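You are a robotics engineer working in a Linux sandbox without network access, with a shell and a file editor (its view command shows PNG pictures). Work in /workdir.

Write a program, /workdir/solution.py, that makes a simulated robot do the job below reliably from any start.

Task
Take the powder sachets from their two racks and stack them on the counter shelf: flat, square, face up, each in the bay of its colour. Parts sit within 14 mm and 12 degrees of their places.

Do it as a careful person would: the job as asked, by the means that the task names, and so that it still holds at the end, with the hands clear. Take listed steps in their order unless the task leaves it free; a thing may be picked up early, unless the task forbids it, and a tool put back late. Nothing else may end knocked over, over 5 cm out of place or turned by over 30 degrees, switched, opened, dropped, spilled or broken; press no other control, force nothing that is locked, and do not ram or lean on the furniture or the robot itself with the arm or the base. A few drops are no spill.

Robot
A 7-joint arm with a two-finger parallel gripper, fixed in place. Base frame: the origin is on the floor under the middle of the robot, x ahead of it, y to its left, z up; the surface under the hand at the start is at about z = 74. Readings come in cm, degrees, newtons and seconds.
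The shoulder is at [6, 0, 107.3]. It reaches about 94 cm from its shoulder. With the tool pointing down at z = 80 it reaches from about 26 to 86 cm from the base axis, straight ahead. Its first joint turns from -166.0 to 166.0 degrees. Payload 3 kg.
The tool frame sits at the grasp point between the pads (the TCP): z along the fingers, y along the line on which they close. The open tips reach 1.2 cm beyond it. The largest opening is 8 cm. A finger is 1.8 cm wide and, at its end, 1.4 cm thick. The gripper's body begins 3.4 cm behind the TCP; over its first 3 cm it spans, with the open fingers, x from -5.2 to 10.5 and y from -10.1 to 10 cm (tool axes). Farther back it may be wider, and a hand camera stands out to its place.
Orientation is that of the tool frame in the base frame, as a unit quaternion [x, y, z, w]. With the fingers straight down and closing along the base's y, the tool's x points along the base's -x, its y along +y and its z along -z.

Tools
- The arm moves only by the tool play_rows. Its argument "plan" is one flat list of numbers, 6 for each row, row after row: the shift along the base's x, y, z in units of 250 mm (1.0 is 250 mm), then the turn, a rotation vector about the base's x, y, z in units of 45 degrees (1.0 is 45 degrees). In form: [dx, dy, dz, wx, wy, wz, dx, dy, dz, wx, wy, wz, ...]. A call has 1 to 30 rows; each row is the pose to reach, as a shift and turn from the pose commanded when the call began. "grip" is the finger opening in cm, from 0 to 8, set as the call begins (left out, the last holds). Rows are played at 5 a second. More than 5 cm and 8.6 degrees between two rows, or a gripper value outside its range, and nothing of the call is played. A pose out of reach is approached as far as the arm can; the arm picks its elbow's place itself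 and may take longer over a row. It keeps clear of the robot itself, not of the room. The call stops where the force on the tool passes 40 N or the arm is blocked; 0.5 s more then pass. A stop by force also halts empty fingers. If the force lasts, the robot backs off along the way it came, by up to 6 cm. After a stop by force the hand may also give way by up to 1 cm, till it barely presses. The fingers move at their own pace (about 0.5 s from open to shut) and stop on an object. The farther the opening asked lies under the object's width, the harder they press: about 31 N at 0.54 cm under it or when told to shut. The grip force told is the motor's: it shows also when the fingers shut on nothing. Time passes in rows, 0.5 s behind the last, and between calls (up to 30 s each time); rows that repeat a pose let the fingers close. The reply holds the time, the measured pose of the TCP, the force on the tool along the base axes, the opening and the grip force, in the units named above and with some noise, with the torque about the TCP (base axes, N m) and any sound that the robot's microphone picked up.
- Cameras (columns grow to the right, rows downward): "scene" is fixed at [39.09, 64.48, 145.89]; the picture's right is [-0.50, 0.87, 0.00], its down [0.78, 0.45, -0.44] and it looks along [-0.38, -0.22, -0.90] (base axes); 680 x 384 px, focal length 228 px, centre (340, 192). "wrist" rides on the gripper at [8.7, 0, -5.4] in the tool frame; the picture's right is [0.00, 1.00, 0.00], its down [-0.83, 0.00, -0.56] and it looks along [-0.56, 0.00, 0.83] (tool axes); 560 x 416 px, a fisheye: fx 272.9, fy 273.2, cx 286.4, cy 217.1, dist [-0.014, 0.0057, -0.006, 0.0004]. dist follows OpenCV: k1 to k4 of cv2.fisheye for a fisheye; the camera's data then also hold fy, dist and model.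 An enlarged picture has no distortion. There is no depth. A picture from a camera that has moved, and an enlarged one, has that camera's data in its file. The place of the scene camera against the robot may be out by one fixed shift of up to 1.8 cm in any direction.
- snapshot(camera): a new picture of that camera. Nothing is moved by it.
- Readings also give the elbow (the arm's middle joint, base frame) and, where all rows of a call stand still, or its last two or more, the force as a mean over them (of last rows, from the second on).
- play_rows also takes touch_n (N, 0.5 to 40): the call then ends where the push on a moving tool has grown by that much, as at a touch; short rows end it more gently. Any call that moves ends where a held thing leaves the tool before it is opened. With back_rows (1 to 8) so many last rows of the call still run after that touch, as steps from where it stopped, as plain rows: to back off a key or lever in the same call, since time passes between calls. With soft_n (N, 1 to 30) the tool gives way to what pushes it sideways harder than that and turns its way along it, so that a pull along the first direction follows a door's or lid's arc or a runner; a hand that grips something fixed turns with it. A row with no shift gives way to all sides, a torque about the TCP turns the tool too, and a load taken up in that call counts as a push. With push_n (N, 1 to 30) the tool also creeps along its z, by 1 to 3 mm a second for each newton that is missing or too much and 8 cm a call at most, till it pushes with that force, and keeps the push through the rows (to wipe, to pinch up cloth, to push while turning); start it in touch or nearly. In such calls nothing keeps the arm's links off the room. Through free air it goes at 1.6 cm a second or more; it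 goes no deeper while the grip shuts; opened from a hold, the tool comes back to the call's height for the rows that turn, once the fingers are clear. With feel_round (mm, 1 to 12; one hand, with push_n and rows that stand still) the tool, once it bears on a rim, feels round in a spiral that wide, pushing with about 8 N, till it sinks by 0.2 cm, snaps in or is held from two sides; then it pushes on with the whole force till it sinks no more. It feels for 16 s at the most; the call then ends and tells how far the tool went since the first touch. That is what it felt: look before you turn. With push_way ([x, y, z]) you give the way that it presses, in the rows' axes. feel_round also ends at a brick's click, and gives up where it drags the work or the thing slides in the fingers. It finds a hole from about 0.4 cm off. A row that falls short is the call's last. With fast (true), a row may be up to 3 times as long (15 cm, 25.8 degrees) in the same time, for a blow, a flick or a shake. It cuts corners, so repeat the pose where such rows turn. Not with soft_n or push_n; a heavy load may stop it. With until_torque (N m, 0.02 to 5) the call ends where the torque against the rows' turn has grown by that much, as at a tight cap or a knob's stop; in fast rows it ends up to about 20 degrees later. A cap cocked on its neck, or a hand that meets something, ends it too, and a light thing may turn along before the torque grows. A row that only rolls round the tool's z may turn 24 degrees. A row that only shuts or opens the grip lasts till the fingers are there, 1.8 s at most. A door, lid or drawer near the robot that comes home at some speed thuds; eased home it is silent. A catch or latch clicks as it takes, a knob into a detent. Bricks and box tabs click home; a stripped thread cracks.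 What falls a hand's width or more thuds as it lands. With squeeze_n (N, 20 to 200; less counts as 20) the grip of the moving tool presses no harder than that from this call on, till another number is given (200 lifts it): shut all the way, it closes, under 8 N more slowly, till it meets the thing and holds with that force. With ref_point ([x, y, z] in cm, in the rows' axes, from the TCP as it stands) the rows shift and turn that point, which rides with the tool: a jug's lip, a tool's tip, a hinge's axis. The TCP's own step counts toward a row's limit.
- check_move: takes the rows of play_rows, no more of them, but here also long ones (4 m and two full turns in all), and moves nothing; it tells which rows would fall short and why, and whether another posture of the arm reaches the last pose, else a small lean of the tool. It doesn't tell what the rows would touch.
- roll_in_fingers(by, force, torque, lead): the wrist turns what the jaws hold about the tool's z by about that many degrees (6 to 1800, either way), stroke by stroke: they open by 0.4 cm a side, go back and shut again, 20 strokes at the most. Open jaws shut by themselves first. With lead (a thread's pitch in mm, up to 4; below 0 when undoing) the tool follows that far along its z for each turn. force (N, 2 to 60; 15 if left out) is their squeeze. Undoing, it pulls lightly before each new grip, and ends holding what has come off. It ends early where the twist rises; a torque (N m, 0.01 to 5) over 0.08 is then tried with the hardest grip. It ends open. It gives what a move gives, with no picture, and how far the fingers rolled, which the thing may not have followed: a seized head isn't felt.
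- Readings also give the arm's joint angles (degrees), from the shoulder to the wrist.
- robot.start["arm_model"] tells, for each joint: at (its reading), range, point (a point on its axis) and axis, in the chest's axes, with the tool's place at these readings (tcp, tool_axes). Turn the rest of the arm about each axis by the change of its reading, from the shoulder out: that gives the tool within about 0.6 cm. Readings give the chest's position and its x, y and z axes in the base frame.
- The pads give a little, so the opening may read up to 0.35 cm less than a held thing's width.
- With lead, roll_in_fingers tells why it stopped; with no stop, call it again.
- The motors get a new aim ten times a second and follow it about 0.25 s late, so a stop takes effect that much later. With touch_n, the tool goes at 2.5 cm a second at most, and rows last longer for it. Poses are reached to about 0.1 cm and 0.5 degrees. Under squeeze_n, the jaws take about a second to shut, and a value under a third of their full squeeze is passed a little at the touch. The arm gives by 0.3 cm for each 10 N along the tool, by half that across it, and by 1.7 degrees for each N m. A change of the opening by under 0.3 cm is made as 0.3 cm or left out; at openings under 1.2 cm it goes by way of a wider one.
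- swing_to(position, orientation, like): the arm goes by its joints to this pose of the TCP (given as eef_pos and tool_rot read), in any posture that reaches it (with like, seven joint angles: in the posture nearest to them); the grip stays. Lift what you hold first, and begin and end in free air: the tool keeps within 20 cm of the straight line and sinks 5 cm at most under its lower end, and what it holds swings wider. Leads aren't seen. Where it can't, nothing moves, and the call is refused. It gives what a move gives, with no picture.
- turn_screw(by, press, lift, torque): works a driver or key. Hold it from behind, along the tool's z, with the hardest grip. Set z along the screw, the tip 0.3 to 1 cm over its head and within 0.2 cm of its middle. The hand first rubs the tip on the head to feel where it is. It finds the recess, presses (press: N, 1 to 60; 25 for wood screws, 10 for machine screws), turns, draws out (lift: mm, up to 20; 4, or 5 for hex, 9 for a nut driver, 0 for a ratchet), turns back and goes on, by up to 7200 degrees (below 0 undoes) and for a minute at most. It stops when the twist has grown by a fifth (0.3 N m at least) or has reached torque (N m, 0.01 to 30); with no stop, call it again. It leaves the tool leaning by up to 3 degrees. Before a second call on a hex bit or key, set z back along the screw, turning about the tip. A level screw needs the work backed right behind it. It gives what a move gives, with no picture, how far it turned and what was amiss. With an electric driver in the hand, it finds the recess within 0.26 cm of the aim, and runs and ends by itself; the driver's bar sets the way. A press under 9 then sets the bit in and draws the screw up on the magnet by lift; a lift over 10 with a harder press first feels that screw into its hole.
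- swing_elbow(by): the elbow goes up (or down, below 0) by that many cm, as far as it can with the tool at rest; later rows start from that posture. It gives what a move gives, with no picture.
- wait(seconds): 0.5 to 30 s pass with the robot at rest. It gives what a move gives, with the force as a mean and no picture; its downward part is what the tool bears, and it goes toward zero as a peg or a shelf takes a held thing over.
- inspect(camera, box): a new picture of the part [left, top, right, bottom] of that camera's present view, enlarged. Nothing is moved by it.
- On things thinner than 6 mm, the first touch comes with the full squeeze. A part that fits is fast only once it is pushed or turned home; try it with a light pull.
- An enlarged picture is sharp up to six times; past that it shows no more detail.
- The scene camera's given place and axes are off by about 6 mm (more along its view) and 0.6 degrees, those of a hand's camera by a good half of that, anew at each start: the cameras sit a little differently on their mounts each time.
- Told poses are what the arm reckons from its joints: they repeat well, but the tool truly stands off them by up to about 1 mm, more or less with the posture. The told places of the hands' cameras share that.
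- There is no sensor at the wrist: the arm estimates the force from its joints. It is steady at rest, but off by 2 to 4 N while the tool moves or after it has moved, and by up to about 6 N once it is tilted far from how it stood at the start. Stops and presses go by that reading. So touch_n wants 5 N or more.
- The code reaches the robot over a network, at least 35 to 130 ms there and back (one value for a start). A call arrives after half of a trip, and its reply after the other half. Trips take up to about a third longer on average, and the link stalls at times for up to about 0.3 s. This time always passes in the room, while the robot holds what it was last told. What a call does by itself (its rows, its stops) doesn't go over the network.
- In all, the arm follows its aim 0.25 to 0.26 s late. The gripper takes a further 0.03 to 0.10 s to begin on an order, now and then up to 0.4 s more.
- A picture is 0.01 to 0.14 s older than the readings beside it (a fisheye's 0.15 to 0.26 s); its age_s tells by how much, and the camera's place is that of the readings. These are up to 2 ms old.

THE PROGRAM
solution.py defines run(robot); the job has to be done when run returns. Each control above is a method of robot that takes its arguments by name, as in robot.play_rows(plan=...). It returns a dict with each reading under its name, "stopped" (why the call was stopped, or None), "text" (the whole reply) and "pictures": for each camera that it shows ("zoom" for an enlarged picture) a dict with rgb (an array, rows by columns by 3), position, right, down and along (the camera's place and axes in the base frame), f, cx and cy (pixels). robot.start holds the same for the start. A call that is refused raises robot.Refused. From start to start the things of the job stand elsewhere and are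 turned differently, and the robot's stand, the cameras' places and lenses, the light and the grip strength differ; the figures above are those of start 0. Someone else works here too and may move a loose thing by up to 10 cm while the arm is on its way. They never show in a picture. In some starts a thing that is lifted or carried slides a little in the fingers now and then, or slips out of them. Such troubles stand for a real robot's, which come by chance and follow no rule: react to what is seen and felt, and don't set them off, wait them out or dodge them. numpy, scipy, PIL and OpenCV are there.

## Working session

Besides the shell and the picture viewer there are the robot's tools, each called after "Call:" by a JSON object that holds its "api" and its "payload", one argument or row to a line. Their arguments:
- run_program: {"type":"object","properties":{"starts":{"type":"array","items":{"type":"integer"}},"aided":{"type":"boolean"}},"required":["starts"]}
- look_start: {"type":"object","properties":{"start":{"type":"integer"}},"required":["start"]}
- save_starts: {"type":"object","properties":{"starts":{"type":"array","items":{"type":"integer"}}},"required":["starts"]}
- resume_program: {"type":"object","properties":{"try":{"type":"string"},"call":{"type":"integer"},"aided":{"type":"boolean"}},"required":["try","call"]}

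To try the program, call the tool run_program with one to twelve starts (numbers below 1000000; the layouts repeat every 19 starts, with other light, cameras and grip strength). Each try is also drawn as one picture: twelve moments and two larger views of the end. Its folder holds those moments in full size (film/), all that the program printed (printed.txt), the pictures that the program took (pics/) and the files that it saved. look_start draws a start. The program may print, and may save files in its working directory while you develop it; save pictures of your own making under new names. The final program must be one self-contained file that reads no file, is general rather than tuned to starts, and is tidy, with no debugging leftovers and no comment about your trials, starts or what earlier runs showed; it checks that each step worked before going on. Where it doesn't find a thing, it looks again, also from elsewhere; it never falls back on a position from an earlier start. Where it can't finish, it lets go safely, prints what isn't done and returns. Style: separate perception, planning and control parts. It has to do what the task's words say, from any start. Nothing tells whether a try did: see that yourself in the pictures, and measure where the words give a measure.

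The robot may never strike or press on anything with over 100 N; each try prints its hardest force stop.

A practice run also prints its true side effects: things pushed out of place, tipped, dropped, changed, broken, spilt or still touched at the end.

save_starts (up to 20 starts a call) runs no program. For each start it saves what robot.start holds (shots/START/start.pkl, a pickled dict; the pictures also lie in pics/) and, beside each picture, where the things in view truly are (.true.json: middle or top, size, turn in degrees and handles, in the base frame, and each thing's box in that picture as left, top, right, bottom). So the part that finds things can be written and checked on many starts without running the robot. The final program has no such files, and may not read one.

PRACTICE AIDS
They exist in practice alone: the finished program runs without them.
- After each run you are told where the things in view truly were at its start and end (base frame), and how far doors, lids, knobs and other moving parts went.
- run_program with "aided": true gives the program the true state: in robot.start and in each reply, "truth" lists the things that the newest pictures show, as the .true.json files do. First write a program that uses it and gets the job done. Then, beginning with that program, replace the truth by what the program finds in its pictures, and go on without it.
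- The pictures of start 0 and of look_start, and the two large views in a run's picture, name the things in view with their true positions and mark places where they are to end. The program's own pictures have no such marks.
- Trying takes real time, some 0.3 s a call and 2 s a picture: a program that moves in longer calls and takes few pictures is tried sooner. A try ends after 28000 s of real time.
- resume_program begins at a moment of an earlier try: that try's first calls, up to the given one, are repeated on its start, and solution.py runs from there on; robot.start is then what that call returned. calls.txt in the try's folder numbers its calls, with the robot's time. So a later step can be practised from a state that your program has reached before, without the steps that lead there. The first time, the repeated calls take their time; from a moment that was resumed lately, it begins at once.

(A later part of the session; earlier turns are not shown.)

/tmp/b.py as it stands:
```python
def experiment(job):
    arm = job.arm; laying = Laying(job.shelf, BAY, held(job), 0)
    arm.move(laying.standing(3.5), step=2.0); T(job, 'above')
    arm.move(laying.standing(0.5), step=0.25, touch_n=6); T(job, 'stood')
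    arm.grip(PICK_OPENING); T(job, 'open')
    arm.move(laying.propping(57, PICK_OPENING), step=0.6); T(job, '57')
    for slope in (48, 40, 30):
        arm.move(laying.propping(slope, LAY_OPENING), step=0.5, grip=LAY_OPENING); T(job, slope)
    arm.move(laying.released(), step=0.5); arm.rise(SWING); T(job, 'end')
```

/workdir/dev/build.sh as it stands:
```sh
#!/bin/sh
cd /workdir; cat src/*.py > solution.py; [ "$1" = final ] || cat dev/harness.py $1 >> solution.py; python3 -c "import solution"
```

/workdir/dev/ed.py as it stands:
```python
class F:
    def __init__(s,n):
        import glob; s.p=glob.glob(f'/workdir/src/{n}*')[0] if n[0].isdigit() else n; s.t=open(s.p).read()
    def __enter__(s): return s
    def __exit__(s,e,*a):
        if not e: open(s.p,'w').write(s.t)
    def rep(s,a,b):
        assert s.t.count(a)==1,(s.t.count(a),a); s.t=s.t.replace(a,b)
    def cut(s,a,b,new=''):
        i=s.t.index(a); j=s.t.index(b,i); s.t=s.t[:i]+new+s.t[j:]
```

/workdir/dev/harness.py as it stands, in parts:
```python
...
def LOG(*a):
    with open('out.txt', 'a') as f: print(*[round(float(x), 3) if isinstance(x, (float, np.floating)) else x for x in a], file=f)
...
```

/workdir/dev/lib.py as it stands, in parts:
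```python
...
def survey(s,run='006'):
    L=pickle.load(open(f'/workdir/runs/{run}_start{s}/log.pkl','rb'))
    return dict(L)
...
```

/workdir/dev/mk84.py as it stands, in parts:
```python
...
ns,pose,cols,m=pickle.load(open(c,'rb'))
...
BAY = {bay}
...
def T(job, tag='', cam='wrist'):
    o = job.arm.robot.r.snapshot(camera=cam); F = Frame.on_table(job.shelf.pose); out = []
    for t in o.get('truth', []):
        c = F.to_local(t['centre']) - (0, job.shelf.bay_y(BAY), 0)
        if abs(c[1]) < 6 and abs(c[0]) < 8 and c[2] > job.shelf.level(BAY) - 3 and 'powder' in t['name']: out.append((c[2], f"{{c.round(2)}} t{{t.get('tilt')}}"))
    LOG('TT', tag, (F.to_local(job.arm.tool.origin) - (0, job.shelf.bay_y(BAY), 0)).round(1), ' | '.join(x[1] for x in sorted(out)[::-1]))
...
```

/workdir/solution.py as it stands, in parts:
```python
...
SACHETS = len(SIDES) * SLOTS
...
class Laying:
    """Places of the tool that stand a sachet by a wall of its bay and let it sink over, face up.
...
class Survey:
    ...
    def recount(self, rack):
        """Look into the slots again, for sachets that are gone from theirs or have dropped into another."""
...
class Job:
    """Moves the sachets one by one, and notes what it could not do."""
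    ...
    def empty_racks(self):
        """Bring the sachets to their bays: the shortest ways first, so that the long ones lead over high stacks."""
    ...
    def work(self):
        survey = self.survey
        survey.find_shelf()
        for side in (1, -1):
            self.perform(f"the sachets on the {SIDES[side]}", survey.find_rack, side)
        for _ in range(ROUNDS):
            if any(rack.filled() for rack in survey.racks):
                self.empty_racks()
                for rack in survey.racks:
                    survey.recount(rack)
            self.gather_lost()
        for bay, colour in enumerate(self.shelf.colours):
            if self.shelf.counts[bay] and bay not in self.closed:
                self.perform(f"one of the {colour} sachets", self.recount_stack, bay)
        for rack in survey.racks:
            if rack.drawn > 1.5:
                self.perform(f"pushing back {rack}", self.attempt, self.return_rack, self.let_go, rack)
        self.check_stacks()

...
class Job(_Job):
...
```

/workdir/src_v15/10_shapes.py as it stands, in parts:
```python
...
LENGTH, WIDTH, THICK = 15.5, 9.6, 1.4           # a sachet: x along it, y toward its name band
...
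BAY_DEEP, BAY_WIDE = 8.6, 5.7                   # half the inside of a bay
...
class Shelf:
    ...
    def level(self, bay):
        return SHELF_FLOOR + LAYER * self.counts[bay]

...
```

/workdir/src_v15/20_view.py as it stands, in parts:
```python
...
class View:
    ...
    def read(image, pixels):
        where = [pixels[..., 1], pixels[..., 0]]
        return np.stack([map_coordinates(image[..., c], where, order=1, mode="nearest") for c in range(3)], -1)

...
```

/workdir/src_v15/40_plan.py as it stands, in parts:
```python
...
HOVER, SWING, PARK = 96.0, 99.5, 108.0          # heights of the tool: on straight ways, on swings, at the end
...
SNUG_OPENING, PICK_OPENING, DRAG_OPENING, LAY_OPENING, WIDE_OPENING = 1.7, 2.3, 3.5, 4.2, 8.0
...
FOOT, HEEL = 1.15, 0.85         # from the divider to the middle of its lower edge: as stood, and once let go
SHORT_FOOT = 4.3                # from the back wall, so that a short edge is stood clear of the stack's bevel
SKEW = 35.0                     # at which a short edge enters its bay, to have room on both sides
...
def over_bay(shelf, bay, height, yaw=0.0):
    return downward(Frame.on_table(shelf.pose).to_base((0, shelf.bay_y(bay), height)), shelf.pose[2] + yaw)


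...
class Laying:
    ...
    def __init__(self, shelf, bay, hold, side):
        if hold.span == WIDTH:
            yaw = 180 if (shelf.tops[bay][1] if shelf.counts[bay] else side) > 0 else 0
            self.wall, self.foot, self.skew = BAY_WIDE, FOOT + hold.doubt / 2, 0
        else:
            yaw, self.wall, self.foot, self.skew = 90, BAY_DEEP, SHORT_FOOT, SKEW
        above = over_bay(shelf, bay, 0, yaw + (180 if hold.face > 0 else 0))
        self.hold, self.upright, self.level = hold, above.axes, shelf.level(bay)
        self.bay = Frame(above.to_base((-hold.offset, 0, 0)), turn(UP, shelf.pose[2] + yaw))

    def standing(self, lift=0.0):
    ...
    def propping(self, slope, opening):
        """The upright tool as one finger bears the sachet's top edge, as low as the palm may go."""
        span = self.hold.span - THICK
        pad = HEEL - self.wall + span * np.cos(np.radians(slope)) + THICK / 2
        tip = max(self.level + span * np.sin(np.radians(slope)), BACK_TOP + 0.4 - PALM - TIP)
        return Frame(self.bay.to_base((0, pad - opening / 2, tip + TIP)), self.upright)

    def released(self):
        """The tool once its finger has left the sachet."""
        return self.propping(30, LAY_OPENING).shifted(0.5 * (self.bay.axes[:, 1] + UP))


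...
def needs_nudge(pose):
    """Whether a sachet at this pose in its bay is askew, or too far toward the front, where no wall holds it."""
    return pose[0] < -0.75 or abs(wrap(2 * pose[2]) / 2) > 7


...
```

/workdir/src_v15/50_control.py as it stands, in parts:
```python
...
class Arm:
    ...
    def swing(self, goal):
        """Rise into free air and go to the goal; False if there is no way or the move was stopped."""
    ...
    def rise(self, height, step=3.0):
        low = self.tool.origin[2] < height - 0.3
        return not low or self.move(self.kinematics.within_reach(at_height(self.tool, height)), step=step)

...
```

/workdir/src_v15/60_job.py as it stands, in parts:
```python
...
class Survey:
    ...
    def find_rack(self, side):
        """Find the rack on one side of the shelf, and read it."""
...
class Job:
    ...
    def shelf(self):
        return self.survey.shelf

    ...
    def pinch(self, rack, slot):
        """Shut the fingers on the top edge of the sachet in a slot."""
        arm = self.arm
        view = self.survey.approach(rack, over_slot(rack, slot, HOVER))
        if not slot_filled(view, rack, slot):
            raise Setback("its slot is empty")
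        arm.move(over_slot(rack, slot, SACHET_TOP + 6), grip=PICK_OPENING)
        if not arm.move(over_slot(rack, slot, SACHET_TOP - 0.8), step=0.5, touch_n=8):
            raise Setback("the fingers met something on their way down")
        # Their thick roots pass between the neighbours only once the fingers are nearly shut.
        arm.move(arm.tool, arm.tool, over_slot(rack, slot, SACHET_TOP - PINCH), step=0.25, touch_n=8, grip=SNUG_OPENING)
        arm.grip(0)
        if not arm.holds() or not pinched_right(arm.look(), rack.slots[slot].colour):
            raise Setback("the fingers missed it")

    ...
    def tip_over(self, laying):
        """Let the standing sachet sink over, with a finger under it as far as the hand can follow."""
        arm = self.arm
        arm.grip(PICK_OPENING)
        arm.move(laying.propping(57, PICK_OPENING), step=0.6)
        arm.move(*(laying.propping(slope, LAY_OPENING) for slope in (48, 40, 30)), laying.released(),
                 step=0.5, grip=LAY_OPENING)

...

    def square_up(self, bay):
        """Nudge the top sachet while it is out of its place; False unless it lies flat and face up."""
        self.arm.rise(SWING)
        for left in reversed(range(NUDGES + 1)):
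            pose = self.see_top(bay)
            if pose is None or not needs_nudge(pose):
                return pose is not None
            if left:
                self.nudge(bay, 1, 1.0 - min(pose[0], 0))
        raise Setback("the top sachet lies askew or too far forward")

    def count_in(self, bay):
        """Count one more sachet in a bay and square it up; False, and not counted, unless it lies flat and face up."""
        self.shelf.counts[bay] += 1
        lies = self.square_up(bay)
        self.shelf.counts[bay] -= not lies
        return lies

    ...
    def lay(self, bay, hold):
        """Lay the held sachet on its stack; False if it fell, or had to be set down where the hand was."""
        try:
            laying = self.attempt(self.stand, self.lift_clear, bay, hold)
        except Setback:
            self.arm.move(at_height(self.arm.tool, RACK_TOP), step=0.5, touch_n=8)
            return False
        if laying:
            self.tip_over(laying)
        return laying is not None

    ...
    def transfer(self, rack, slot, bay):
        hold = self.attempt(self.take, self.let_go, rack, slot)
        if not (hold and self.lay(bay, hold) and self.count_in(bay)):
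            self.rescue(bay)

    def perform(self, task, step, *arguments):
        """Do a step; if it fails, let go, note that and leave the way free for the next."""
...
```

Call:
{"api": "resume_program", "payload": {
  "try": "084_start61",
  "call": 152,
  "aided": true
}}

```text
start 61: the program ran to its end; ended at 266 s after 18 calls; force stops 0; side effects: none; picture: runs/086_start61/film.png
truly, at the start (base frame, cm): washing powder sachet middle [35.9, 40.2, 79.3], turned -90.0 degrees; washing powder sachet middle [39.4, 39.7, 79.3], turned -90.0 degrees; washing powder sachet middle [42.8, 39.3, 79.3], turned -90.0 degrees; washing powder sachet middle [46.3, 38.9, 79.3], turned -90.0 degrees; washing powder sachet middle [49.8, 38.5, 79.3], turned -90.0 degrees; washing powder sachet middle [53.3, 38.0, 79.3], turned -90.0 degrees; washing powder sachet middle [56.7, 37.6, 79.3], turned -90.0 degrees; washing powder sachet middle [60.2, 37.2, 79.3], turned -90.0 degrees; washing powder sachet middle [63.7, 36.7, 79.3], turned -90.0 degrees; washing powder sachet middle [37.6, -25.3, 79.3], turned 0.0 degrees; washing powder sachet middle [41.0, -26.2, 79.3], turned 0.0 degrees; washing powder sachet middle [44.4, -27.1, 79.3], turned 0.0 degrees; washing powder sachet middle [47.7, -28.0, 79.3], turned 0.0 degrees; washing powder sachet middle [51.1, -28.9, 79.3], turned 0.0 degrees; washing powder sachet middle [54.5, -29.8, 79.3], turned 0.0 degrees; washing powder sachet middle [57.9, -30.7, 79.3], turned 0.0 degrees
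truly, at the end (base frame, cm): washing powder sachet middle [51.5, 16.8, 78.4], turned 90.0 degrees; washing powder sachet middle [39.3, 39.8, 79.3], turned -48.0 degrees; washing powder sachet middle [42.8, 39.3, 79.3], turned -48.0 degrees; washing powder sachet middle [46.3, 38.9, 79.3], turned -48.0 degrees; washing powder sachet middle [51.2, 16.7, 77.0], turned 90.0 degrees; washing powder sachet middle [53.2, 38.0, 79.3], turned -48.0 degrees; washing powder sachet middle [51.8, 16.6, 75.5], turned 90.0 degrees; washing powder sachet middle [60.2, 37.2, 79.3], turned -48.0 degrees; washing powder sachet middle [63.7, 36.7, 79.3], turned -48.0 degrees; washing powder sachet middle [51.4, -10.8, 79.2], turned -90.0 degrees; washing powder sachet middle [40.9, -26.2, 79.3], turned 30.0 degrees; washing powder sachet middle [44.3, -27.1, 79.3], turned 30.0 degrees; washing powder sachet middle [47.7, -28.0, 79.3], turned 30.0 degrees; washing powder sachet middle [51.4, -7.0, 77.9], turned 90.0 degrees; washing powder sachet middle [54.5, -29.8, 79.3], turned 122.0 degrees; washing powder sachet middle [51.2, -7.1, 75.5], turned -90.0 degrees
```

```bash
cd /workdir; grep "^TT\|Error\|stop" $(ls -d runs/*/ | tail -1)out.txt | cut -c1-200
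```

```text
TT above [ 0.  -1.7 88.7] [-0.1  -2.75 85.4 ] t74 | [-0.2  -0.06 77.  ] t0 | [-0.3   0.24 75.5 ] t0
TT stood [-0.1 -2.5 85.7] [-0.2  -3.46 82.4 ] t74 | [-0.2  -0.06 77.  ] t0 | [-0.3   0.24 75.5 ] t0
TT open [-0.1 -2.5 85.7] [-0.2  -4.26 79.6 ] t78 | [-0.11  0.85 77.  ] t0 | [-0.4   0.44 75.5 ] t0
TT 57 [ 0.1 -0.9 85.8] [-0.2  -4.26 79.6 ] t78 | [-0.11  0.85 77.  ] t0 | [-0.4   0.44 75.5 ] t0
TT 48 [-0.  -0.6 85.1] [-0.2  -4.16 79.4 ] t76 | [-0.11  0.85 77.  ] t0 | [-0.3   0.54 75.5 ] t0
TT 40 [ 0.  -0.  84.6] [-0.1  -3.75 79.2 ] t73 | [-0.11  0.95 77.  ] t1 | [-0.3   0.54 75.5 ] t0
TT 30 [ 0.   0.6 82.8] [-0.1  -2.65 78.9 ] t54 | [-0.11  1.15 77.3 ] t7 | [-0.31  0.84 75.5 ] t0
TT end [-0.1  1.6 99.5] [-0.1  -2.85 79.2 ] t60 | [-0.11  0.95 77.9 ] t18 | [-0.31  0.84 75.5 ] t0
```

```bash
cd /workdir; cat > /tmp/e.py <<'E'
exec(open('dev/ed.py').read())
with F('40') as f:
    f.rep('''            yaw = 180 if (shelf.tops[bay][1] if shelf.counts[bay] else side) > 0 else 0
            self.wall, self.foot, self.skew = BAY_WIDE, FOOT + hold.doubt / 2, 0
        else:
            yaw, self.wall, self.foot, self.skew = 90, BAY_DEEP, SHORT_FOOT, SKEW
''','''            yaw = 180 if (shelf.tops[bay][1] if shelf.counts[bay] else side) > 0 else 0
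            inset = INSET if shelf.counts[bay] and abs(shelf.tops[bay][1]) < SNUG else 0.0
            self.wall, self.foot, self.heel, self.skew = BAY_WIDE, FOOT + max(inset, hold.doubt / 2), HEEL + inset, 0
        else:
            yaw, self.wall, self.foot, self.heel, self.skew = 90, BAY_DEEP, SHORT_FOOT, HEEL, SKEW
''')
    f.rep('''        pad = HEEL - self.wall + span * np.cos(np.radians(slope)) + THICK / 2
''','''        out = min(self.heel + span * np.cos(np.radians(slope)), HEEL + span * np.cos(np.radians(FLATTEST)))
        pad = out - self.wall + THICK / 2
''')
    f.rep('''self.propping(30, LAY_OPENING).shifted''','''self.propping(FLATTEST, LAY_OPENING).shifted''')
    f.rep('''SHORT_FOOT = 4.3 ''','''SNUG, INSET = 0.45, 1.5         # a stack's least offset toward the divider; by how much the foot keeps off a gap
FLATTEST = 30.0                 # slope to which a finger follows a sinking sachet
SHORT_FOOT = 4.3 ''')
with F('60') as f:
    f.rep('for slope in (48, 40, 30)), laying.released(),','for slope in (48, 40, FLATTEST)), laying.released(),')
E
python3 /tmp/e.py; python3 dev/mk84.py 61 /tmp/b.py
```

```text
call 152
```

Call:
{"api": "resume_program", "payload": {
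  "try": "084_start61",
  "call": 152,
  "aided": true
}}

```text
start 61: the program ran to its end; ended at 266 s after 18 calls; force stops 0; side effects: none; picture: runs/087_start61/film.png
truly, at the start (base frame, cm): washing powder sachet middle [35.9, 40.2, 79.3], turned -90.0 degrees; washing powder sachet middle [39.4, 39.7, 79.3], turned -90.0 degrees; washing powder sachet middle [42.8, 39.3, 79.3], turned -90.0 degrees; washing powder sachet middle [46.3, 38.9, 79.3], turned -90.0 degrees; washing powder sachet middle [49.8, 38.5, 79.3], turned -90.0 degrees; washing powder sachet middle [53.3, 38.0, 79.3], turned -90.0 degrees; washing powder sachet middle [56.7, 37.6, 79.3], turned -90.0 degrees; washing powder sachet middle [60.2, 37.2, 79.3], turned -90.0 degrees; washing powder sachet middle [63.7, 36.7, 79.3], turned -90.0 degrees; washing powder sachet middle [37.6, -25.3, 79.3], turned 0.0 degrees; washing powder sachet middle [41.0, -26.2, 79.3], turned 0.0 degrees; washing powder sachet middle [44.4, -27.1, 79.3], turned 0.0 degrees; washing powder sachet middle [47.7, -28.0, 79.3], turned 0.0 degrees; washing powder sachet middle [51.1, -28.9, 79.3], turned 0.0 degrees; washing powder sachet middle [54.5, -29.8, 79.3], turned 0.0 degrees; washing powder sachet middle [57.9, -30.7, 79.3], turned 0.0 degrees
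truly, at the end (base frame, cm): washing powder sachet middle [51.5, 16.8, 78.4], turned 90.0 degrees; washing powder sachet middle [39.3, 39.8, 79.3], turned -48.0 degrees; washing powder sachet middle [42.8, 39.3, 79.3], turned -48.0 degrees; washing powder sachet middle [46.3, 38.9, 79.3], turned -48.0 degrees; washing powder sachet middle [51.2, 16.7, 77.0], turned 90.0 degrees; washing powder sachet middle [53.2, 38.0, 79.3], turned -48.0 degrees; washing powder sachet middle [51.8, 16.6, 75.5], turned 90.0 degrees; washing powder sachet middle [60.2, 37.2, 79.3], turned -48.0 degrees; washing powder sachet middle [63.7, 36.7, 79.3], turned -48.0 degrees; washing powder sachet middle [51.4, -8.8, 78.4], turned -90.0 degrees; washing powder sachet middle [40.9, -26.2, 79.3], turned 30.0 degrees; washing powder sachet middle [44.3, -27.1, 79.3], turned 30.0 degrees; washing powder sachet middle [47.7, -28.0, 79.3], turned 30.0 degrees; washing powder sachet middle [51.3, -8.0, 77.0], turned 90.0 degrees; washing powder sachet middle [54.5, -29.8, 79.3], turned 122.0 degrees; washing powder sachet middle [51.2, -7.7, 75.5], turned -90.0 degrees
```

```bash
cd /workdir; grep "^TT\|Error\|stop" $(ls -d runs/*/ | tail -1)out.txt | cut -c1-200
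```

```text
TT above [ 0.  -0.2 88.7] [-0.1  -1.25 85.4 ] t74 | [-0.2  -0.06 77.  ] t0 | [-0.3   0.24 75.5 ] t0
TT stood [ 0.  -1.  85.7] [-0.1  -1.95 82.4 ] t74 | [-0.2  -0.06 77.  ] t0 | [-0.3   0.24 75.5 ] t0
TT open [ 0.  -1.  85.7] [-0.1  -1.75 82.4 ] t71 | [-0.2  -0.06 77.  ] t0 | [-0.3   0.24 75.5 ] t0
TT 57 [ 0.   0.7 85.7] [-0.1  -0.85 78.4 ] t1 | [-0.2  -0.06 77.  ] t0 | [-0.3   0.24 75.5 ] t0
TT 48 [-0.   0.7 85. ] [-0.1  -0.85 78.4 ] t0 | [-0.2  -0.06 77.  ] t0 | [-0.3   0.24 75.5 ] t0
TT 40 [-0.   0.9 84.2] [-0.1  -0.85 78.4 ] t0 | [-0.2  -0.06 77.  ] t0 | [-0.3   0.24 75.5 ] t0
TT 30 [ 0.   0.9 82.9] [-0.1  -0.85 78.4 ] t0 | [-0.2  -0.06 77.  ] t0 | [-0.3   0.24 75.5 ] t0
TT end [-0.   1.3 99.5] [-0.1  -0.85 78.4 ] t0 | [-0.2  -0.06 77.  ] t0 | [-0.3   0.24 75.5 ] t0
```

```bash
cd /workdir; cat > /tmp/e.py <<'E'
exec(open('dev/ed.py').read())
with F('40') as f:
    f.rep('''        self.hold, self.upright, self.level = hold, above.axes, shelf.level(bay)
''','''        self.hold, self.upright, self.level = hold, above.axes, shelf.level(bay)
        self.side = {0: -1, 90: 0, 180: 1}[yaw]     # of the divider against which it will come to lie
''')
with F('60') as f:
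    f.rep('''    def count_in(self, bay):
        """Count one more sachet in a bay and square it up; False, and not counted, unless it lies flat and face up."""
        self.shelf.counts[bay] += 1
        lies = self.square_up(bay)
''','''    def count_in(self, bay, side=0):
        """Count one more sachet in a bay and square it up; False, and not counted, unless it lies flat and face up.

        A top that is seen off the `side` where the new sachet should have come to lie may be the old one.
        """
        self.shelf.counts[bay] += 1
        lies = self.square_up(bay) and side * self.shelf.tops[bay][1] >= 0
''')
    f.rep('''        """Lay the held sachet on its stack; False if it fell, or had to be set down where the hand was."""''',
          '''        """Lay the held sachet on its stack; gives how, or None if it fell or had to be set down where the hand was."""''')
    f.rep('''step=0.5, touch_n=8)
            return False
        if laying:
            self.tip_over(laying)
        return laying is not None
''','''step=0.5, touch_n=8)
            return None
        if laying:
            self.tip_over(laying)
        return laying
''')
    f.rep('''        if not (hold and self.lay(bay, hold) and self.count_in(bay)):
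''','''        laying = hold and self.lay(bay, hold)
        if not (laying and self.count_in(bay, laying.side)):
''')
E
python3 /tmp/e.py; cat > /tmp/b2.py <<'E'
def experiment(job):
    here = job.arm.tool; job.arm.rise(SWING)
    for side in (1, -1): job.survey.find_rack(side)
    job.arm.swing(over_bay(job.shelf, BAY, SWING)); T(job, 'begin')
    LOG('TT count_in', job.count_in(BAY, -1))
    job.perform('x', job.rescue, BAY); job.arm.swing(over_bay(job.shelf, BAY, SWING)); T(job, 'end'); print(job.setbacks, job.shelf.counts)
E
python3 dev/mk84.py 61 /tmp/b2.py; sed -n 1,115p src/35_stray.py
```

```text
call 152
FAINT, WEAK, LIKELY, PLAIN = 0.04, 0.1, 0.25, 0.8       # scores of a stray's fit


class Relief:
    """The heights at which the rays from an eye to the table's points first meet one of the things."""
    CELL, SPAN = 0.3, 48.0

    def __init__(self, eye, things):
        self.eye, self.corner = eye, eye[:2] - self.SPAN
        steps = np.arange(0, 2 * self.SPAN, self.CELL)
        self.table = grid(self.corner[0] + steps, self.corner[1] + steps, [TABLE])[:, :, 0]
        self.height = self.hit_height(solids_of(things))

    @staticmethod
    def from_above(spot, things):
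        return Relief(np.append(spot[:2], 1e4), things)

    def hit_height(self, solids):
        return self.eye[2] + first_hit(self.eye, self.table, solids) * (TABLE - self.eye[2])

    def cells(self, points):
        rays = points - self.eye
        cast = self.eye[:2] + rays[..., :2] * (TABLE - self.eye[2]) / rays[..., 2:]
        index = np.clip(np.rint((cast - self.corner) / self.CELL).astype(int), 0, len(self.table) - 1)
        return index[..., 0], index[..., 1]

    def drop_off(self, pose):
        """Take away the ground before the counter on which a shelf stands at this pose, but for the robot's stand."""
        before = Frame.on_table(pose).to_local(self.table)[..., 0] < BRINK
        bare = (np.abs(self.table[..., :2]) > STAND_HALF).any(-1) & (self.height < TABLE + 0.1)
        self.height[before & bare] = TABLE - WIDTH

    def clearance(self, points):
        return points[..., 2] - self.height[self.cells(points)]


class HueMap(Relief):
    """How strongly a view shows a colour's hue, and how far that is from what the known things would show."""

    def __init__(self, view, things, colour):
        super().__init__(view.camera.origin, things)
        along = view.colours(self.table)[1] @ HUES.T
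        shown = np.clip(along.max(-1), 0, 1) * (along.argmax(-1) == COLOURS.index(colour))
        expected = np.zeros_like(shown)
        for thing in things:
            for solid, hue in thing.patches(colour):
                height = self.hit_height(Frame.on_table(thing.pose).place([solid]))
                expected[height > np.maximum(self.height - 0.2, TABLE)] = hue
        self.shown = cv2.GaussianBlur(shown, (0, 0), 1.3)
        self.surprise = cv2.GaussianBlur((shown - expected) ** 2 - shown ** 2, (0, 0), 1.3)
        self.height[~view.sees(self.table)] = np.inf
        self.height[[0, -1]] = self.height[:, [0, -1]] = np.inf

    def gain(self, points, hues):
        """How much better the view is explained if the points have these hues."""
        cells = self.cells(points)
        visible = points[..., 2] > self.height[cells] - 0.3
        return visible * (self.surprise[cells] + hues * (2 * self.shown[cells] - hues))


def sachet_print():
    """Points all over a sachet, and the strength of its hue there on its face and on its back."""
    points = grid(np.arange(-7.5, 8) * LENGTH / 16, np.arange(-4.5, 5) * WIDTH / 10, [0.0]).reshape(-1, 3)
    x, y, _ = points.T

    def within(half_x, low_y, high_y):
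        return np.clip(half_x - np.abs(x) + 0.5, 0, 1) * np.clip(np.minimum(y - low_y, high_y - y) + 0.5, 0, 1)

    face = 0.8 - 0.2 * within(BAND_HALF, -3.8, BAND_NEAR) - 0.8 * within(BAND_HALF, BAND_NEAR, BAND_FAR)
    return points, face, 0.8 - 0.52 * within(6.3, -3.2, 3.2)


def explained(maps, relief, props, centres, axes):
    """How much of the views' colour a sachet explains in each of these poses.

    It is less where the sachet is inside something, floats, or stands above all the `props` near it.
    """
    local, face, back = sachet_print()
    points = centres[:, None] + local @ axes.swapaxes(1, 2)
    clearance = relief.clearance(points) - 0.4 * THICK * axes[:, 2:, 2] ** 8
    loft = centres[:, 2] - props[relief.cells(centres)]
    score = 1.2 * clearance.clip(-1, 0).mean(1) - 0.2 * ((clearance.min(1) - 1.5).clip(0) + (loft - 1.5).clip(0))
    for hue_map in maps:
        rays = hue_map.eye - centres
        distance = np.linalg.norm(rays, axis=1)
        facing = (rays * axes[:, :, 2]).sum(1) / distance
        area = (np.abs(facing) + 0.045) * (42.5 / distance) ** 2
        surface = points + (0.25 * THICK * np.sign(facing)[:, None] * axes[:, :, 2])[:, None]
        score += area * hue_map.gain(surface, np.where(facing[:, None] > 0, face, back)).mean(1)
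    return score


def fit_stray(maps, relief):
    """The score and frame (z out of its face) of the sachet that best explains the maps, by a random search."""
    x, y, _ = relief.eye
    props = cv2.dilate(relief.height, cv2.getStructuringElement(cv2.MORPH_ELLIPSE, (37, 37)))
    spots = grid(x + np.arange(-30, 31), y + np.arange(-30, 31), np.arange(TABLE + 0.7, 92)).reshape(-1, 3)
    gains = [np.mean([hue_map.gain(spots, hue) for hue_map in maps], 0) for hue in (0.28, 0.7)]
    chance = np.max(gains, 0).clip(1e-3) ** 2 * (relief.clearance(spots) < WIDTH)
    random = np.random.default_rng(0)
    centres = random.choice(spots, 4096, p=chance / chance.sum()) + random.normal(0, 1.5, (4096, 3))
    turns = Rotation.random(4096, random)
    flips = Rotation.from_rotvec(np.pi * np.vstack([np.eye(3), np.zeros((12, 3))]))
    scores = explained(maps, relief, props, centres, turns.as_matrix())
    for step, kept in zip(np.geomspace(2.0, 0.12, 36), np.geomspace(300, 2, 36).astype(int)):
        parents = np.argsort(-scores)[:kept].repeat(1500 // kept)
        noise = step * random.normal(size=(len(parents), 6)) * random.random((len(parents), 1))
        centres = centres[parents] + noise[:, :3]
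        turns = Rotation.from_rotvec(noise[:, 3:] / 5) * turns[parents] * flips[random.integers(15, size=len(parents))]
        scores = explained(maps, relief, props, centres, turns.as_matrix()).reshape(kept, -1)
        scores = np.where(scores == scores.max(1, keepdims=True), scores, -9).ravel()
    best = scores.argmax()
    return scores[best], Frame(centres[best], turns[best].as_matrix())
```

Call:
{"api": "resume_program", "payload": {
  "try": "084_start61",
  "call": 160,
  "aided": true
}}

```text
start 61: the program crashed; ended at 362 s after 67 calls; force stops 0; side effects: none; picture: runs/088_start61/film.png
truly, at the start (base frame, cm): washing powder sachet middle [35.9, 40.2, 79.3], turned -90.0 degrees; washing powder sachet middle [39.4, 39.7, 79.3], turned -90.0 degrees; washing powder sachet middle [42.8, 39.3, 79.3], turned -90.0 degrees; washing powder sachet middle [46.3, 38.9, 79.3], turned -90.0 degrees; washing powder sachet middle [49.8, 38.5, 79.3], turned -90.0 degrees; washing powder sachet middle [53.3, 38.0, 79.3], turned -90.0 degrees; washing powder sachet middle [56.7, 37.6, 79.3], turned -90.0 degrees; washing powder sachet middle [60.2, 37.2, 79.3], turned -90.0 degrees; washing powder sachet middle [63.7, 36.7, 79.3], turned -90.0 degrees; washing powder sachet middle [37.6, -25.3, 79.3], turned 0.0 degrees; washing powder sachet middle [41.0, -26.2, 79.3], turned 0.0 degrees; washing powder sachet middle [44.4, -27.1, 79.3], turned 0.0 degrees; washing powder sachet middle [47.7, -28.0, 79.3], turned 0.0 degrees; washing powder sachet middle [51.1, -28.9, 79.3], turned 0.0 degrees; washing powder sachet middle [54.5, -29.8, 79.3], turned 0.0 degrees; washing powder sachet middle [57.9, -30.7, 79.3], turned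 0.0 degrees
truly, at the end (base frame, cm): washing powder sachet middle [51.5, 16.8, 78.4], turned 90.0 degrees; washing powder sachet middle [39.3, 39.8, 79.3], turned -48.0 degrees; washing powder sachet middle [42.8, 39.3, 79.3], turned -48.0 degrees; washing powder sachet middle [46.3, 38.9, 79.3], turned -48.0 degrees; washing powder sachet middle [51.2, 16.7, 77.0], turned 90.0 degrees; washing powder sachet middle [53.2, 38.0, 79.3], turned -48.0 degrees; washing powder sachet middle [51.8, 16.6, 75.5], turned 90.0 degrees; washing powder sachet middle [60.2, 37.2, 79.3], turned -48.0 degrees; washing powder sachet middle [63.7, 36.7, 79.3], turned -48.0 degrees; washing powder sachet middle [51.8, -12.9, 79.6], turned 179.0 degrees; washing powder sachet middle [40.9, -26.2, 79.3], turned 30.0 degrees; washing powder sachet middle [44.3, -27.1, 79.3], turned 30.0 degrees; washing powder sachet middle [47.7, -28.0, 79.3], turned 30.0 degrees; washing powder sachet middle [51.3, -7.1, 77.0], turned 90.0 degrees; washing powder sachet middle [54.5, -29.8, 79.3], turned 122.0 degrees; washing powder sachet middle [51.1, -7.5, 75.5], turned -90.0 degrees
Traceback (most recent call last):
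  File "solution.py", line 1946, in run
    experiment(restore(Spy(robot)))
    ~~~~~~~~~~^^^^^^^^^^^^^^^^^^^^^
  File "solution.py", line 1951, in experiment
    LOG('TT count_in', job.count_in(BAY, -1))
                       ~~~~~~~~~~~~^^^^^^^^^
  File "solution.py", line 1643, in count_in
    lies = self.square_up(bay) and side * self.shelf.tops[bay][1] >= 0
           ~~~~~~~~~~~~~~^^^^^
  File "solution.py", line 1635, in square_up
    raise Setback("the top sachet lies askew or too far forward")
<run_path>.Setback: the top sachet lies askew or too far forward
```

```bash
cd /workdir; grep "^TT\|Error\|stop\|fit_stray\|plan_\|SETB\|grown" $(ls -d runs/*/ | tail -1)out.txt | cut -c1-200 | head -40
```

```text
TT begin [ 0.   0.  99.5] [-0.1  -4.95 79.6 ] t90 | [-0.21  0.84 77.  ] t0 | [-0.4   0.44 75.5 ] t0
plan_nudge 2 [3, 0, 3] 1 (0.0, array([-12.7, -12. ,  79.3]), np.float64(0.0))
plan_nudge 2 [3, 0, 3] 1 (0.0, array([-12.7, -12. ,  79.3]), np.float64(0.0))
!! SETBACK the top sachet lies askew or too far forward
```

```bash
cd /workdir; cat > /tmp/e.py <<'E'
exec(open('dev/ed.py').read())
with F('60') as f:
    f.rep('''    def count_in(self, bay, side=0):
        """Count one more sachet in a bay and square it up; False, and not counted, unless it lies flat and face up.

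        A top that is seen off the `side` where the new sachet should have come to lie may be the old one.
        """
        self.shelf.counts[bay] += 1
        lies = self.square_up(bay) and side * self.shelf.tops[bay][1] >= 0
''','''    def count_in(self, bay, side=0):
        """Count one more sachet in a bay and square it up; False, and not counted, unless it lies flat and face up."""
        self.shelf.counts[bay] += 1
        lies = self.square_up(bay, side)
''')
    f.rep('''    def square_up(self, bay):
        """Nudge the top sachet while it is out of its place; False unless it lies flat and face up."""
''','''    def square_up(self, bay, side=0):
        """Nudge the top sachet while it is out of its place; False unless it lies flat and face up.

        Also False if it lies off the `side` to which a new one was laid, since it may then be the old one.
        """
''')
    f.rep('''            if pose is None or not needs_nudge(pose):
                return pose is not None
''','''            if pose is None or side * pose[1] < 0:
                return False
            if not needs_nudge(pose):
                return True
''')
E
python3 /tmp/e.py; python3 dev/mk84.py 61 /tmp/b2.py; grep -n "^def plan_pinch" -B42 -A36 src/40_plan.py | cut -d- -f2- | cut -c1-130
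```

```text
call 152
        before = home.shifted(-(jut + 1.5) * forward)
        if passable([before, home], body_points(), relief, kinematics):
            return opening, before, home
    return None


@dataclass
class Pinch:
    """A way to take up a stray by an edge; if the fingers shut on it at a slant, it turns into line as it is lifted."""
    hold: Hold
    place: Frame
    opening: float
    cost: float


def pinches(stray):
    """Ways to take a stray by one of its edges, whether there is room for them or not.

    The top edge of a leaning one may be met with a fingertip only: as the fingers shut, they heave it up between them.
    """
    normal = stray.axes[:, 2] * np.sign(stray.axes[2, 2])
    for (axis, span, edge), sign, heave, rise in product(((0, LENGTH, WIDTH), (1, WIDTH, LENGTH)), BOTH, HEAVES, RISES):
        out = sign * stray.axes[:, axis]
        along = np.cross(out, normal)
        inward, upper = -turn(along, heave + rise) @ out, turn(along, heave + rise) @ normal
        if inward[2] > -0.6 or upper[2] < -0.1 or heave and out[2] < 0.45:
            continue
        heaved = span * (turn(along, heave) @ out - out)
        offsets = np.linspace(-1, 1, 9) * (edge / 2 - 1.2)
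        for depth, slack, side, offset in product((PINCH, 1.2, 0.3), (4.0, 2.5), BOTH, offsets):
            slant = (depth + TIP) * np.tan(np.radians(rise))
            opening = slant + slack + 2 * heaved @ upper
            if opening > WIDE_OPENING + 1 or depth + TIP + heaved @ inward < (1.6 if rise > 40 else 0.5):
                continue
            axes = np.c_[side * np.cross(upper, inward), side * upper, inward]
            place = stray.origin + span / 2 * out + heaved - offset * axes[:, 0] + depth * inward + slant / 2 * upper
            hold = Hold(np.sign(stray.axes[:, 2] @ normal) * side, span, depth, offset, doubt=1.0)
            way_cost = (rise + 4 * heave) / 20 + 4 * (1 + inward[2]) + 5 / slack
            hold_cost = abs(offset) / 2 + 2 / (depth + 0.2) + span / 6
            yield Pinch(hold, Frame(place, axes), min(opening, WIDE_OPENING), way_cost + hold_cost)


305:def plan_pinch(stray, relief, kinematics, tried=()):
    """The surest way to take up a stray by an edge that stands free, apart from the places tried; or None."""
    body = body_points()
    for pinch in sorted(pinches(stray), key=lambda pinch: pinch.cost):
        fresh = all(np.linalg.norm(pinch.place.origin - place.origin) > 1.0 for place in tried)
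        if fresh and passable([pinch.place], np.vstack([finger_points(pinch.opening), body]), relief, kinematics):
            return pinch
    return None


def borne(stray, relief):
    """Whether a stray rests on something all round its middle."""
    points = stray.to_base(sachet_print()[0])
    props = np.float32(points[relief.clearance(points) < THICK / 2 + 0.6, :2])
    return len(props) > 2 and cv2.pointPolygonTest(cv2.convexHull(props), tuple(stray.origin[:2]), True) > 1.2


def overhangs(stray, relief):
    """Whether there is room for a finger under a part of a stray's rim."""
    points = sachet_print()[0]
    rim = points[(np.abs(points[:, :2]) > (LENGTH / 2 - 2, WIDTH / 2 - 2)).any(1)]
    return (relief.clearance(stray.to_base(rim)) > 3.3).sum() >= 16


def drags(stray, relief, yaw):
    """Frames to which a stray can be slid over what bears it, so that it overhangs; by rising effort, given too."""
    def headroom(frame):
        return np.percentile(relief.clearance(frame.to_base(sachet_print()[0])), 3)

    least = min(headroom(stray), THICK / 2) - 0.2
    moves = product(np.arange(1.5, 21.0, 1.5), np.arange(0, 360, 22.5), (0, -12, 12, -25, 25, -45, 45))
    for effort, distance, bearing, twist in sorted((move[0] + abs(move[2]) / 8, *move) for move in moves):
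        goal = Frame(stray.origin + distance * heading(yaw + bearing), turn(UP, twist) @ stray.axes)
        if abs(twist) < 5 * distance and overhangs(goal, relief) and borne(goal, relief):
            passed = [stray.toward(goal, share) for share in np.linspace(0, 1, int(distance) + 2)]
            if all(headroom(frame) > least for frame in passed):
                yield effort, goal
```

Call:
{"api": "resume_program", "payload": {
  "try": "084_start61",
  "call": 160,
  "aided": true
}}

```text
start 61: the program ran to its end; ended at 449 s after 109 calls; force stops 0; side effects: none; picture: runs/089_start61/film.png
truly, at the start (base frame, cm): washing powder sachet middle [35.9, 40.2, 79.3], turned -90.0 degrees; washing powder sachet middle [39.4, 39.7, 79.3], turned -90.0 degrees; washing powder sachet middle [42.8, 39.3, 79.3], turned -90.0 degrees; washing powder sachet middle [46.3, 38.9, 79.3], turned -90.0 degrees; washing powder sachet middle [49.8, 38.5, 79.3], turned -90.0 degrees; washing powder sachet middle [53.3, 38.0, 79.3], turned -90.0 degrees; washing powder sachet middle [56.7, 37.6, 79.3], turned -90.0 degrees; washing powder sachet middle [60.2, 37.2, 79.3], turned -90.0 degrees; washing powder sachet middle [63.7, 36.7, 79.3], turned -90.0 degrees; washing powder sachet middle [37.6, -25.3, 79.3], turned 0.0 degrees; washing powder sachet middle [41.0, -26.2, 79.3], turned 0.0 degrees; washing powder sachet middle [44.4, -27.1, 79.3], turned 0.0 degrees; washing powder sachet middle [47.7, -28.0, 79.3], turned 0.0 degrees; washing powder sachet middle [51.1, -28.9, 79.3], turned 0.0 degrees; washing powder sachet middle [54.5, -29.8, 79.3], turned 0.0 degrees; washing powder sachet middle [57.9, -30.7, 79.3], turned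 0.0 degrees
truly, at the end (base frame, cm): washing powder sachet middle [51.5, 16.7, 78.4], turned 90.0 degrees; washing powder sachet middle [39.3, 39.8, 79.3], turned -48.0 degrees; washing powder sachet middle [42.8, 39.3, 79.3], turned -48.0 degrees; washing powder sachet middle [46.3, 38.9, 79.3], turned -48.0 degrees; washing powder sachet middle [51.2, 16.6, 77.0], turned 90.0 degrees; washing powder sachet middle [53.2, 38.0, 79.3], turned -48.0 degrees; washing powder sachet middle [51.7, 16.5, 75.5], turned 90.0 degrees; washing powder sachet middle [60.2, 37.2, 79.3], turned -48.0 degrees; washing powder sachet middle [63.7, 36.7, 79.3], turned -48.0 degrees; washing powder sachet middle [51.5, -7.3, 78.4], turned 90.0 degrees; washing powder sachet middle [40.9, -26.2, 79.3], turned 30.0 degrees; washing powder sachet middle [44.3, -27.1, 79.3], turned 30.0 degrees; washing powder sachet middle [47.7, -28.0, 79.3], turned 30.0 degrees; washing powder sachet middle [51.3, -7.4, 77.0], turned 89.0 degrees; washing powder sachet middle [54.5, -29.8, 79.3], turned 122.0 degrees; washing powder sachet middle [51.2, -7.6, 75.5], turned -90.0 degrees
{} [3, 0, 3]
```

```bash
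cd /workdir; grep "^TT\|Error\|stop\|fit_stray\|plan_\|SETB\|grown" $(ls -d runs/*/ | tail -1)out.txt | cut -c1-170 | head -30
```

```text
TT begin [ 0.  -0.  99.5] [-0.1  -4.95 79.6 ] t90 | [-0.21  0.84 77.  ] t0 | [-0.4   0.44 75.5 ] t0
TT count_in False
stack_grown False
fit_stray 4 0.239 [ 51.44 -13.21  80.53] [ -0.05 -17.32  80.53] 0.02 87.591 up
fit_stray 8 0.504 [ 51.49 -13.2   80.53] [ -0.   -17.32  80.53] -0.025 87.611 up
plan_pinch Hold(face=np.float64(-1.0), span=9.6, depth=1.2, offset=np.float64(-1.6375), doubt=1.0) 4.0 5.101 z [-0.   -0.04 -1.  ] [ -1.6 -17.2  84.1]
   #238 play_ 410.3 [53.11, -6.69, 86.89] F [1.0, -3.1, 0.5] g 1.03 27.7 q [-34, 11, 23, 139, 19, 36, -209] stopped in row 17: the force on the tool changed by as much as
stack_grown True
TT end [-0.   0.  99.5] [-0.05  0.77 78.4 ] t0 | [-0.25  0.67 77.  ] t0
```

```bash
cd /workdir; cat > /tmp/e.py <<'E'
exec(open('dev/ed.py').read())
with F('60') as f:
    f.rep('''                self.empty_racks()
                for rack in survey.racks:
                    survey.recount(rack)
''','''                self.empty_racks()
                for rack in survey.racks if sum(self.shelf.counts) < SACHETS else ():
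                    survey.recount(rack)
''')
E
python3 /tmp/e.py; cat dev/build.sh; cat > /tmp/x.py <<'E'
SNUG = 9.0
_L = Laying.__init__
def _stress(self, shelf, bay, hold, side):
    if (bay + shelf.counts[bay]) % 3 != 0:
        tops = list(shelf.tops); tops[bay] = tops[bay] * (1, -1, 1); shelf = replace(shelf, tops=tops)
    _L(self, shelf, bay, hold, side)
Laying.__init__ = _stress
_C = Job.count_in
def _count(self, bay, side=0):
    before, n = self.shelf.tops[bay][1], self.shelf.counts[bay]
    r = _C(self, bay, side); LOG('TT', 'layer', n + 1, 'before', before * side, 'after', self.shelf.tops[bay][1] * side, 'x', self.shelf.tops[bay][0], r); return r
Job.count_in = _count
E
dev/build.sh; cat /tmp/x.py >> solution.py; tail -32 solution.py | head -22
```

```text
#!/bin/sh
cd /workdir; cat src/*.py > solution.py; [ "$1" = final ] || cat dev/harness.py $1 >> solution.py; python3 -c "import solution"
spy_on('plan_pull', lambda r, *a: (sl(r[0].origin), sl(r[-1].origin)) if r else ('none',))
spy_on('plan_scoop', lambda r, *a: (r[0].at_wall, sl(r[0].first.origin), r[0].hold) if r else ('none',))
Shelf.bay_at = staticmethod(lambda y: int(np.clip(np.rint(1 - y / BAY_PITCH), 0, BAYS - 1)))
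spy_on('in_slot', lambda r, *a: r)
spy_on('stack_grown', lambda r, *a: (r,))
def _init(s, m):
    Exception.__init__(s, m); LOG('!! SETBACK', m)
Setback.__init__ = Lost.__init__ = _init
_Job, _run = Job, run
class Job(_Job):
    def __init__(s, robot):
        super().__init__(robot); robot.job = s; JOB.append(s)
    def transfer(s, rack, slot, bay):
        LOG('== transfer', rack, slot, bay, s.shelf.counts, 'drawn', rack.drawn); return super().transfer(rack, slot, bay)
    def tip_over(s, laying):
        LOG('stood', s.arm.tool.origin[2] - laying.standing().origin[2]); return super().tip_over(laying)
def run(robot):
    t = time.process_time(); spy = Spy(robot)
    _run(spy)
    LOG('cpu', time.process_time() - t)
SNUG = 9.0
_L = Laying.__init__
```

Call:
{"api": "run_program", "payload": {
  "starts": [1,2,3],
  "aided": true
}}

```text
start 1: the program ran to its end; ended at 2949 s after 1399 calls; force stops 0; side effects: none; picture: runs/090_start1/film.png
truly, at the start (base frame, cm): washing powder sachet middle [0.5, 47.7, 79.3], turned -45.0 degrees; washing powder sachet middle [2.9, 50.3, 79.3], turned -45.0 degrees; washing powder sachet middle [5.3, 52.8, 79.3], turned -45.0 degrees; washing powder sachet middle [7.7, 55.3, 79.3], turned -45.0 degrees; washing powder sachet middle [10.1, 57.8, 79.3], turned -45.0 degrees; washing powder sachet middle [12.6, 60.4, 79.3], turned -45.0 degrees; washing powder sachet middle [15.0, 62.9, 79.3], turned -45.0 degrees; washing powder sachet middle [17.4, 65.4, 79.3], turned -45.0 degrees; washing powder sachet middle [19.8, 67.9, 79.3], turned -45.0 degrees; washing powder sachet middle [53.3, 12.8, 79.3], turned 0.0 degrees; washing powder sachet middle [55.6, 15.4, 79.3], turned 0.0 degrees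; washing powder sachet middle [57.9, 18.0, 79.3], turned 0.0 degrees; washing powder sachet middle [60.3, 20.6, 79.3], turned 0.0 degrees; washing powder sachet middle [62.6, 23.2, 79.3], turned 0.0 degrees; washing powder sachet middle [64.9, 25.8, 79.3], turned 0.0 degrees; washing powder sachet middle [67.3, 28.4, 79.3], turned 0.0 degrees
truly, at the end (base frame, cm): washing powder sachet middle [24.5, 48.7, 78.4], turned 135.0 degrees; washing powder sachet middle [34.1, 38.9, 78.4], turned -45.0 degrees; washing powder sachet middle [42.0, 30.5, 82.7], turned -43.0 degrees; washing powder sachet middle [33.5, 38.8, 77.0], turned -43.0 degrees; washing powder sachet middle [25.7, 47.7, 77.0], turned -46.0 degrees; washing powder sachet middle [41.5, 31.5, 81.3], turned -44.0 degrees; washing powder sachet middle [41.1, 31.5, 78.4], turned 135.0 degrees; washing powder sachet middle [25.1, 47.3, 82.8], turned -42.0 degrees; washing powder sachet middle [33.6, 39.5, 82.7], turned -46.0 degrees; washing powder sachet middle [24.8, 48.4, 81.3], turned 132.0 degrees; washing powder sachet middle [34.0, 39.5, 81.3], turned -45.0 degrees; washing powder sachet middle [32.8, 40.2, 79.8], turned 135.0 degrees; washing powder sachet middle [25.7, 47.9, 79.9], turned -47.0 degrees; counter shelf middle [33.5, 39.6, 79.5], turned -45.0 degrees; slotted sachet rack middle [62.2, 22.8, 76.7], turned -41.0 degrees
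Done: 18 sachets are stacked.

start 2: the program ran to its end; ended at 2474 s after 1227 calls; force stops 0; side effects: none; picture: runs/090_start2/film.png
truly, at the start (base frame, cm): washing powder sachet middle [14.2, 49.4, 79.3], turned -45.0 degrees; washing powder sachet middle [17.1, 51.4, 79.3], turned -45.0 degrees; washing powder sachet middle [20.0, 53.4, 79.3], turned -45.0 degrees; washing powder sachet middle [22.8, 55.4, 79.3], turned -45.0 degrees; washing powder sachet middle [25.7, 57.4, 79.3], turned -45.0 degrees; washing powder sachet middle [28.6, 59.4, 79.3], turned -45.0 degrees; washing powder sachet middle [31.4, 61.4, 79.3], turned -45.0 degrees; washing powder sachet middle [34.3, 63.4, 79.3], turned -45.0 degrees; washing powder sachet middle [37.2, 65.4, 79.3], turned -45.0 degrees; washing powder sachet middle [64.4, 0.6, 79.3], turned 0.0 degrees; washing powder sachet middle [66.7, 3.3, 79.3], turned 0.0 degrees; washing powder sachet middle [68.9, 5.9, 79.3], turned 0.0 degrees; washing powder sachet middle [71.2, 8.6, 79.3], turned 0.0 degrees; washing powder sachet middle [73.5, 11.3, 79.3], turned 0.0 degrees; washing powder sachet middle [75.7, 13.9, 79.3], turned 0.0 degrees; washing powder sachet middle [78.0, 16.6, 79.3], turned 0.0 degrees
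truly, at the end (base frame, cm): washing powder sachet middle [39.4, 41.7, 78.4], turned 135.0 degrees; washing powder sachet middle [47.3, 33.2, 78.4], turned -45.0 degrees; washing powder sachet middle [53.0, 27.7, 79.6], turned -134.0 degrees; washing powder sachet middle [48.1, 32.3, 77.0], turned -45.0 degrees; washing powder sachet middle [56.5, 22.9, 81.3], turned -45.0 degrees; washing powder sachet middle [38.9, 41.6, 75.5], turned 135.0 degrees; washing powder sachet middle [56.9, 23.3, 79.9], turned -45.0 degrees; washing powder sachet middle [39.0, 41.3, 82.8], turned 135.0 degrees; washing powder sachet middle [47.6, 32.8, 82.8], turned 135.0 degrees; washing powder sachet middle [40.1, 40.5, 81.3], turned -45.0 degrees; washing powder sachet middle [48.0, 32.5, 81.3], turned 137.0 degrees; washing powder sachet middle [48.5, 32.2, 79.9], turned -42.0 degrees; counter shelf middle [47.8, 32.4, 79.5], turned -45.0 degrees; slotted sachet rack middle [73.5, 11.2, 76.7], turned -41.0 degrees; leaflet middle [69.8, 58.3, 87.3], turned -50.0 degrees
Not done: the green sachet from slot 3 of the left rack: it fell and lies where the fingers can't get at it
Not done: a fallen green sachet: it fell and lies where the fingers can't get at it

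start 3: the program ran to its end; ended at 2540 s after 1220 calls; force stops 2, the hardest at 43 N; side effects: none; picture: runs/090_start3/film.png
truly, at the start (base frame, cm): washing powder sachet middle [4.7, 50.7, 79.3], turned 135.0 degrees; washing powder sachet middle [6.4, 53.7, 79.3], turned 135.0 degrees; washing powder sachet middle [8.2, 56.7, 79.3], turned 135.0 degrees; washing powder sachet middle [9.9, 59.8, 79.3], turned 135.0 degrees; washing powder sachet middle [11.7, 62.8, 79.3], turned 135.0 degrees; washing powder sachet middle [13.4, 65.9, 79.3], turned 135.0 degrees; washing powder sachet middle [15.1, 68.9, 79.3], turned 135.0 degrees; washing powder sachet middle [16.9, 71.9, 79.3], turned 135.0 degrees; washing powder sachet middle [18.6, 75.0, 79.3], turned 135.0 degrees; washing powder sachet middle [48.8, 3.2, 79.3], turned 135.0 degrees; washing powder sachet middle [51.1, 5.8, 79.3], turned 135.0 degrees; washing powder sachet middle [53.4, 8.4, 79.3], turned 135.0 degrees; washing powder sachet middle [55.7, 11.0, 79.3], turned 135.0 degrees; washing powder sachet middle [58.1, 13.6, 79.3], turned 135.0 degrees; washing powder sachet middle [60.4, 16.2, 79.3], turned 135.0 degrees; washing powder sachet middle [62.7, 18.8, 79.3], turned 135.0 degrees
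truly, at the end (base frame, cm): washing powder sachet middle [24.4, 48.3, 78.4], turned 135.0 degrees; washing powder sachet middle [34.4, 39.2, 78.4], turned -45.0 degrees; washing powder sachet middle [41.4, 31.3, 82.7], turned 134.0 degrees; washing powder sachet middle [33.5, 39.4, 77.0], turned -47.0 degrees; washing powder sachet middle [25.2, 47.0, 77.0], turned -45.0 degrees; washing powder sachet middle [42.5, 30.4, 81.3], turned -45.0 degrees; washing powder sachet middle [42.3, 30.8, 79.8], turned -45.0 degrees; washing powder sachet middle [41.2, 31.6, 78.4], turned 135.0 degrees; washing powder sachet middle [24.4, 48.6, 82.8], turned 134.0 degrees; washing powder sachet middle [33.6, 39.4, 82.7], turned -45.0 degrees; washing powder sachet middle [25.1, 47.6, 81.3], turned -43.0 degrees; washing powder sachet middle [34.5, 39.8, 81.3], turned -45.0 degrees; washing powder sachet middle [32.7, 40.0, 79.8], turned 135.0 degrees; washing powder sachet middle [24.8, 48.4, 79.9], turned 135.0 degrees; counter shelf middle [33.5, 39.6, 79.5], turned -45.0 degrees; slotted sachet rack middle [58.0, 13.6, 76.7], turned -42.0 degrees
Done: 18 sachets are stacked.
```

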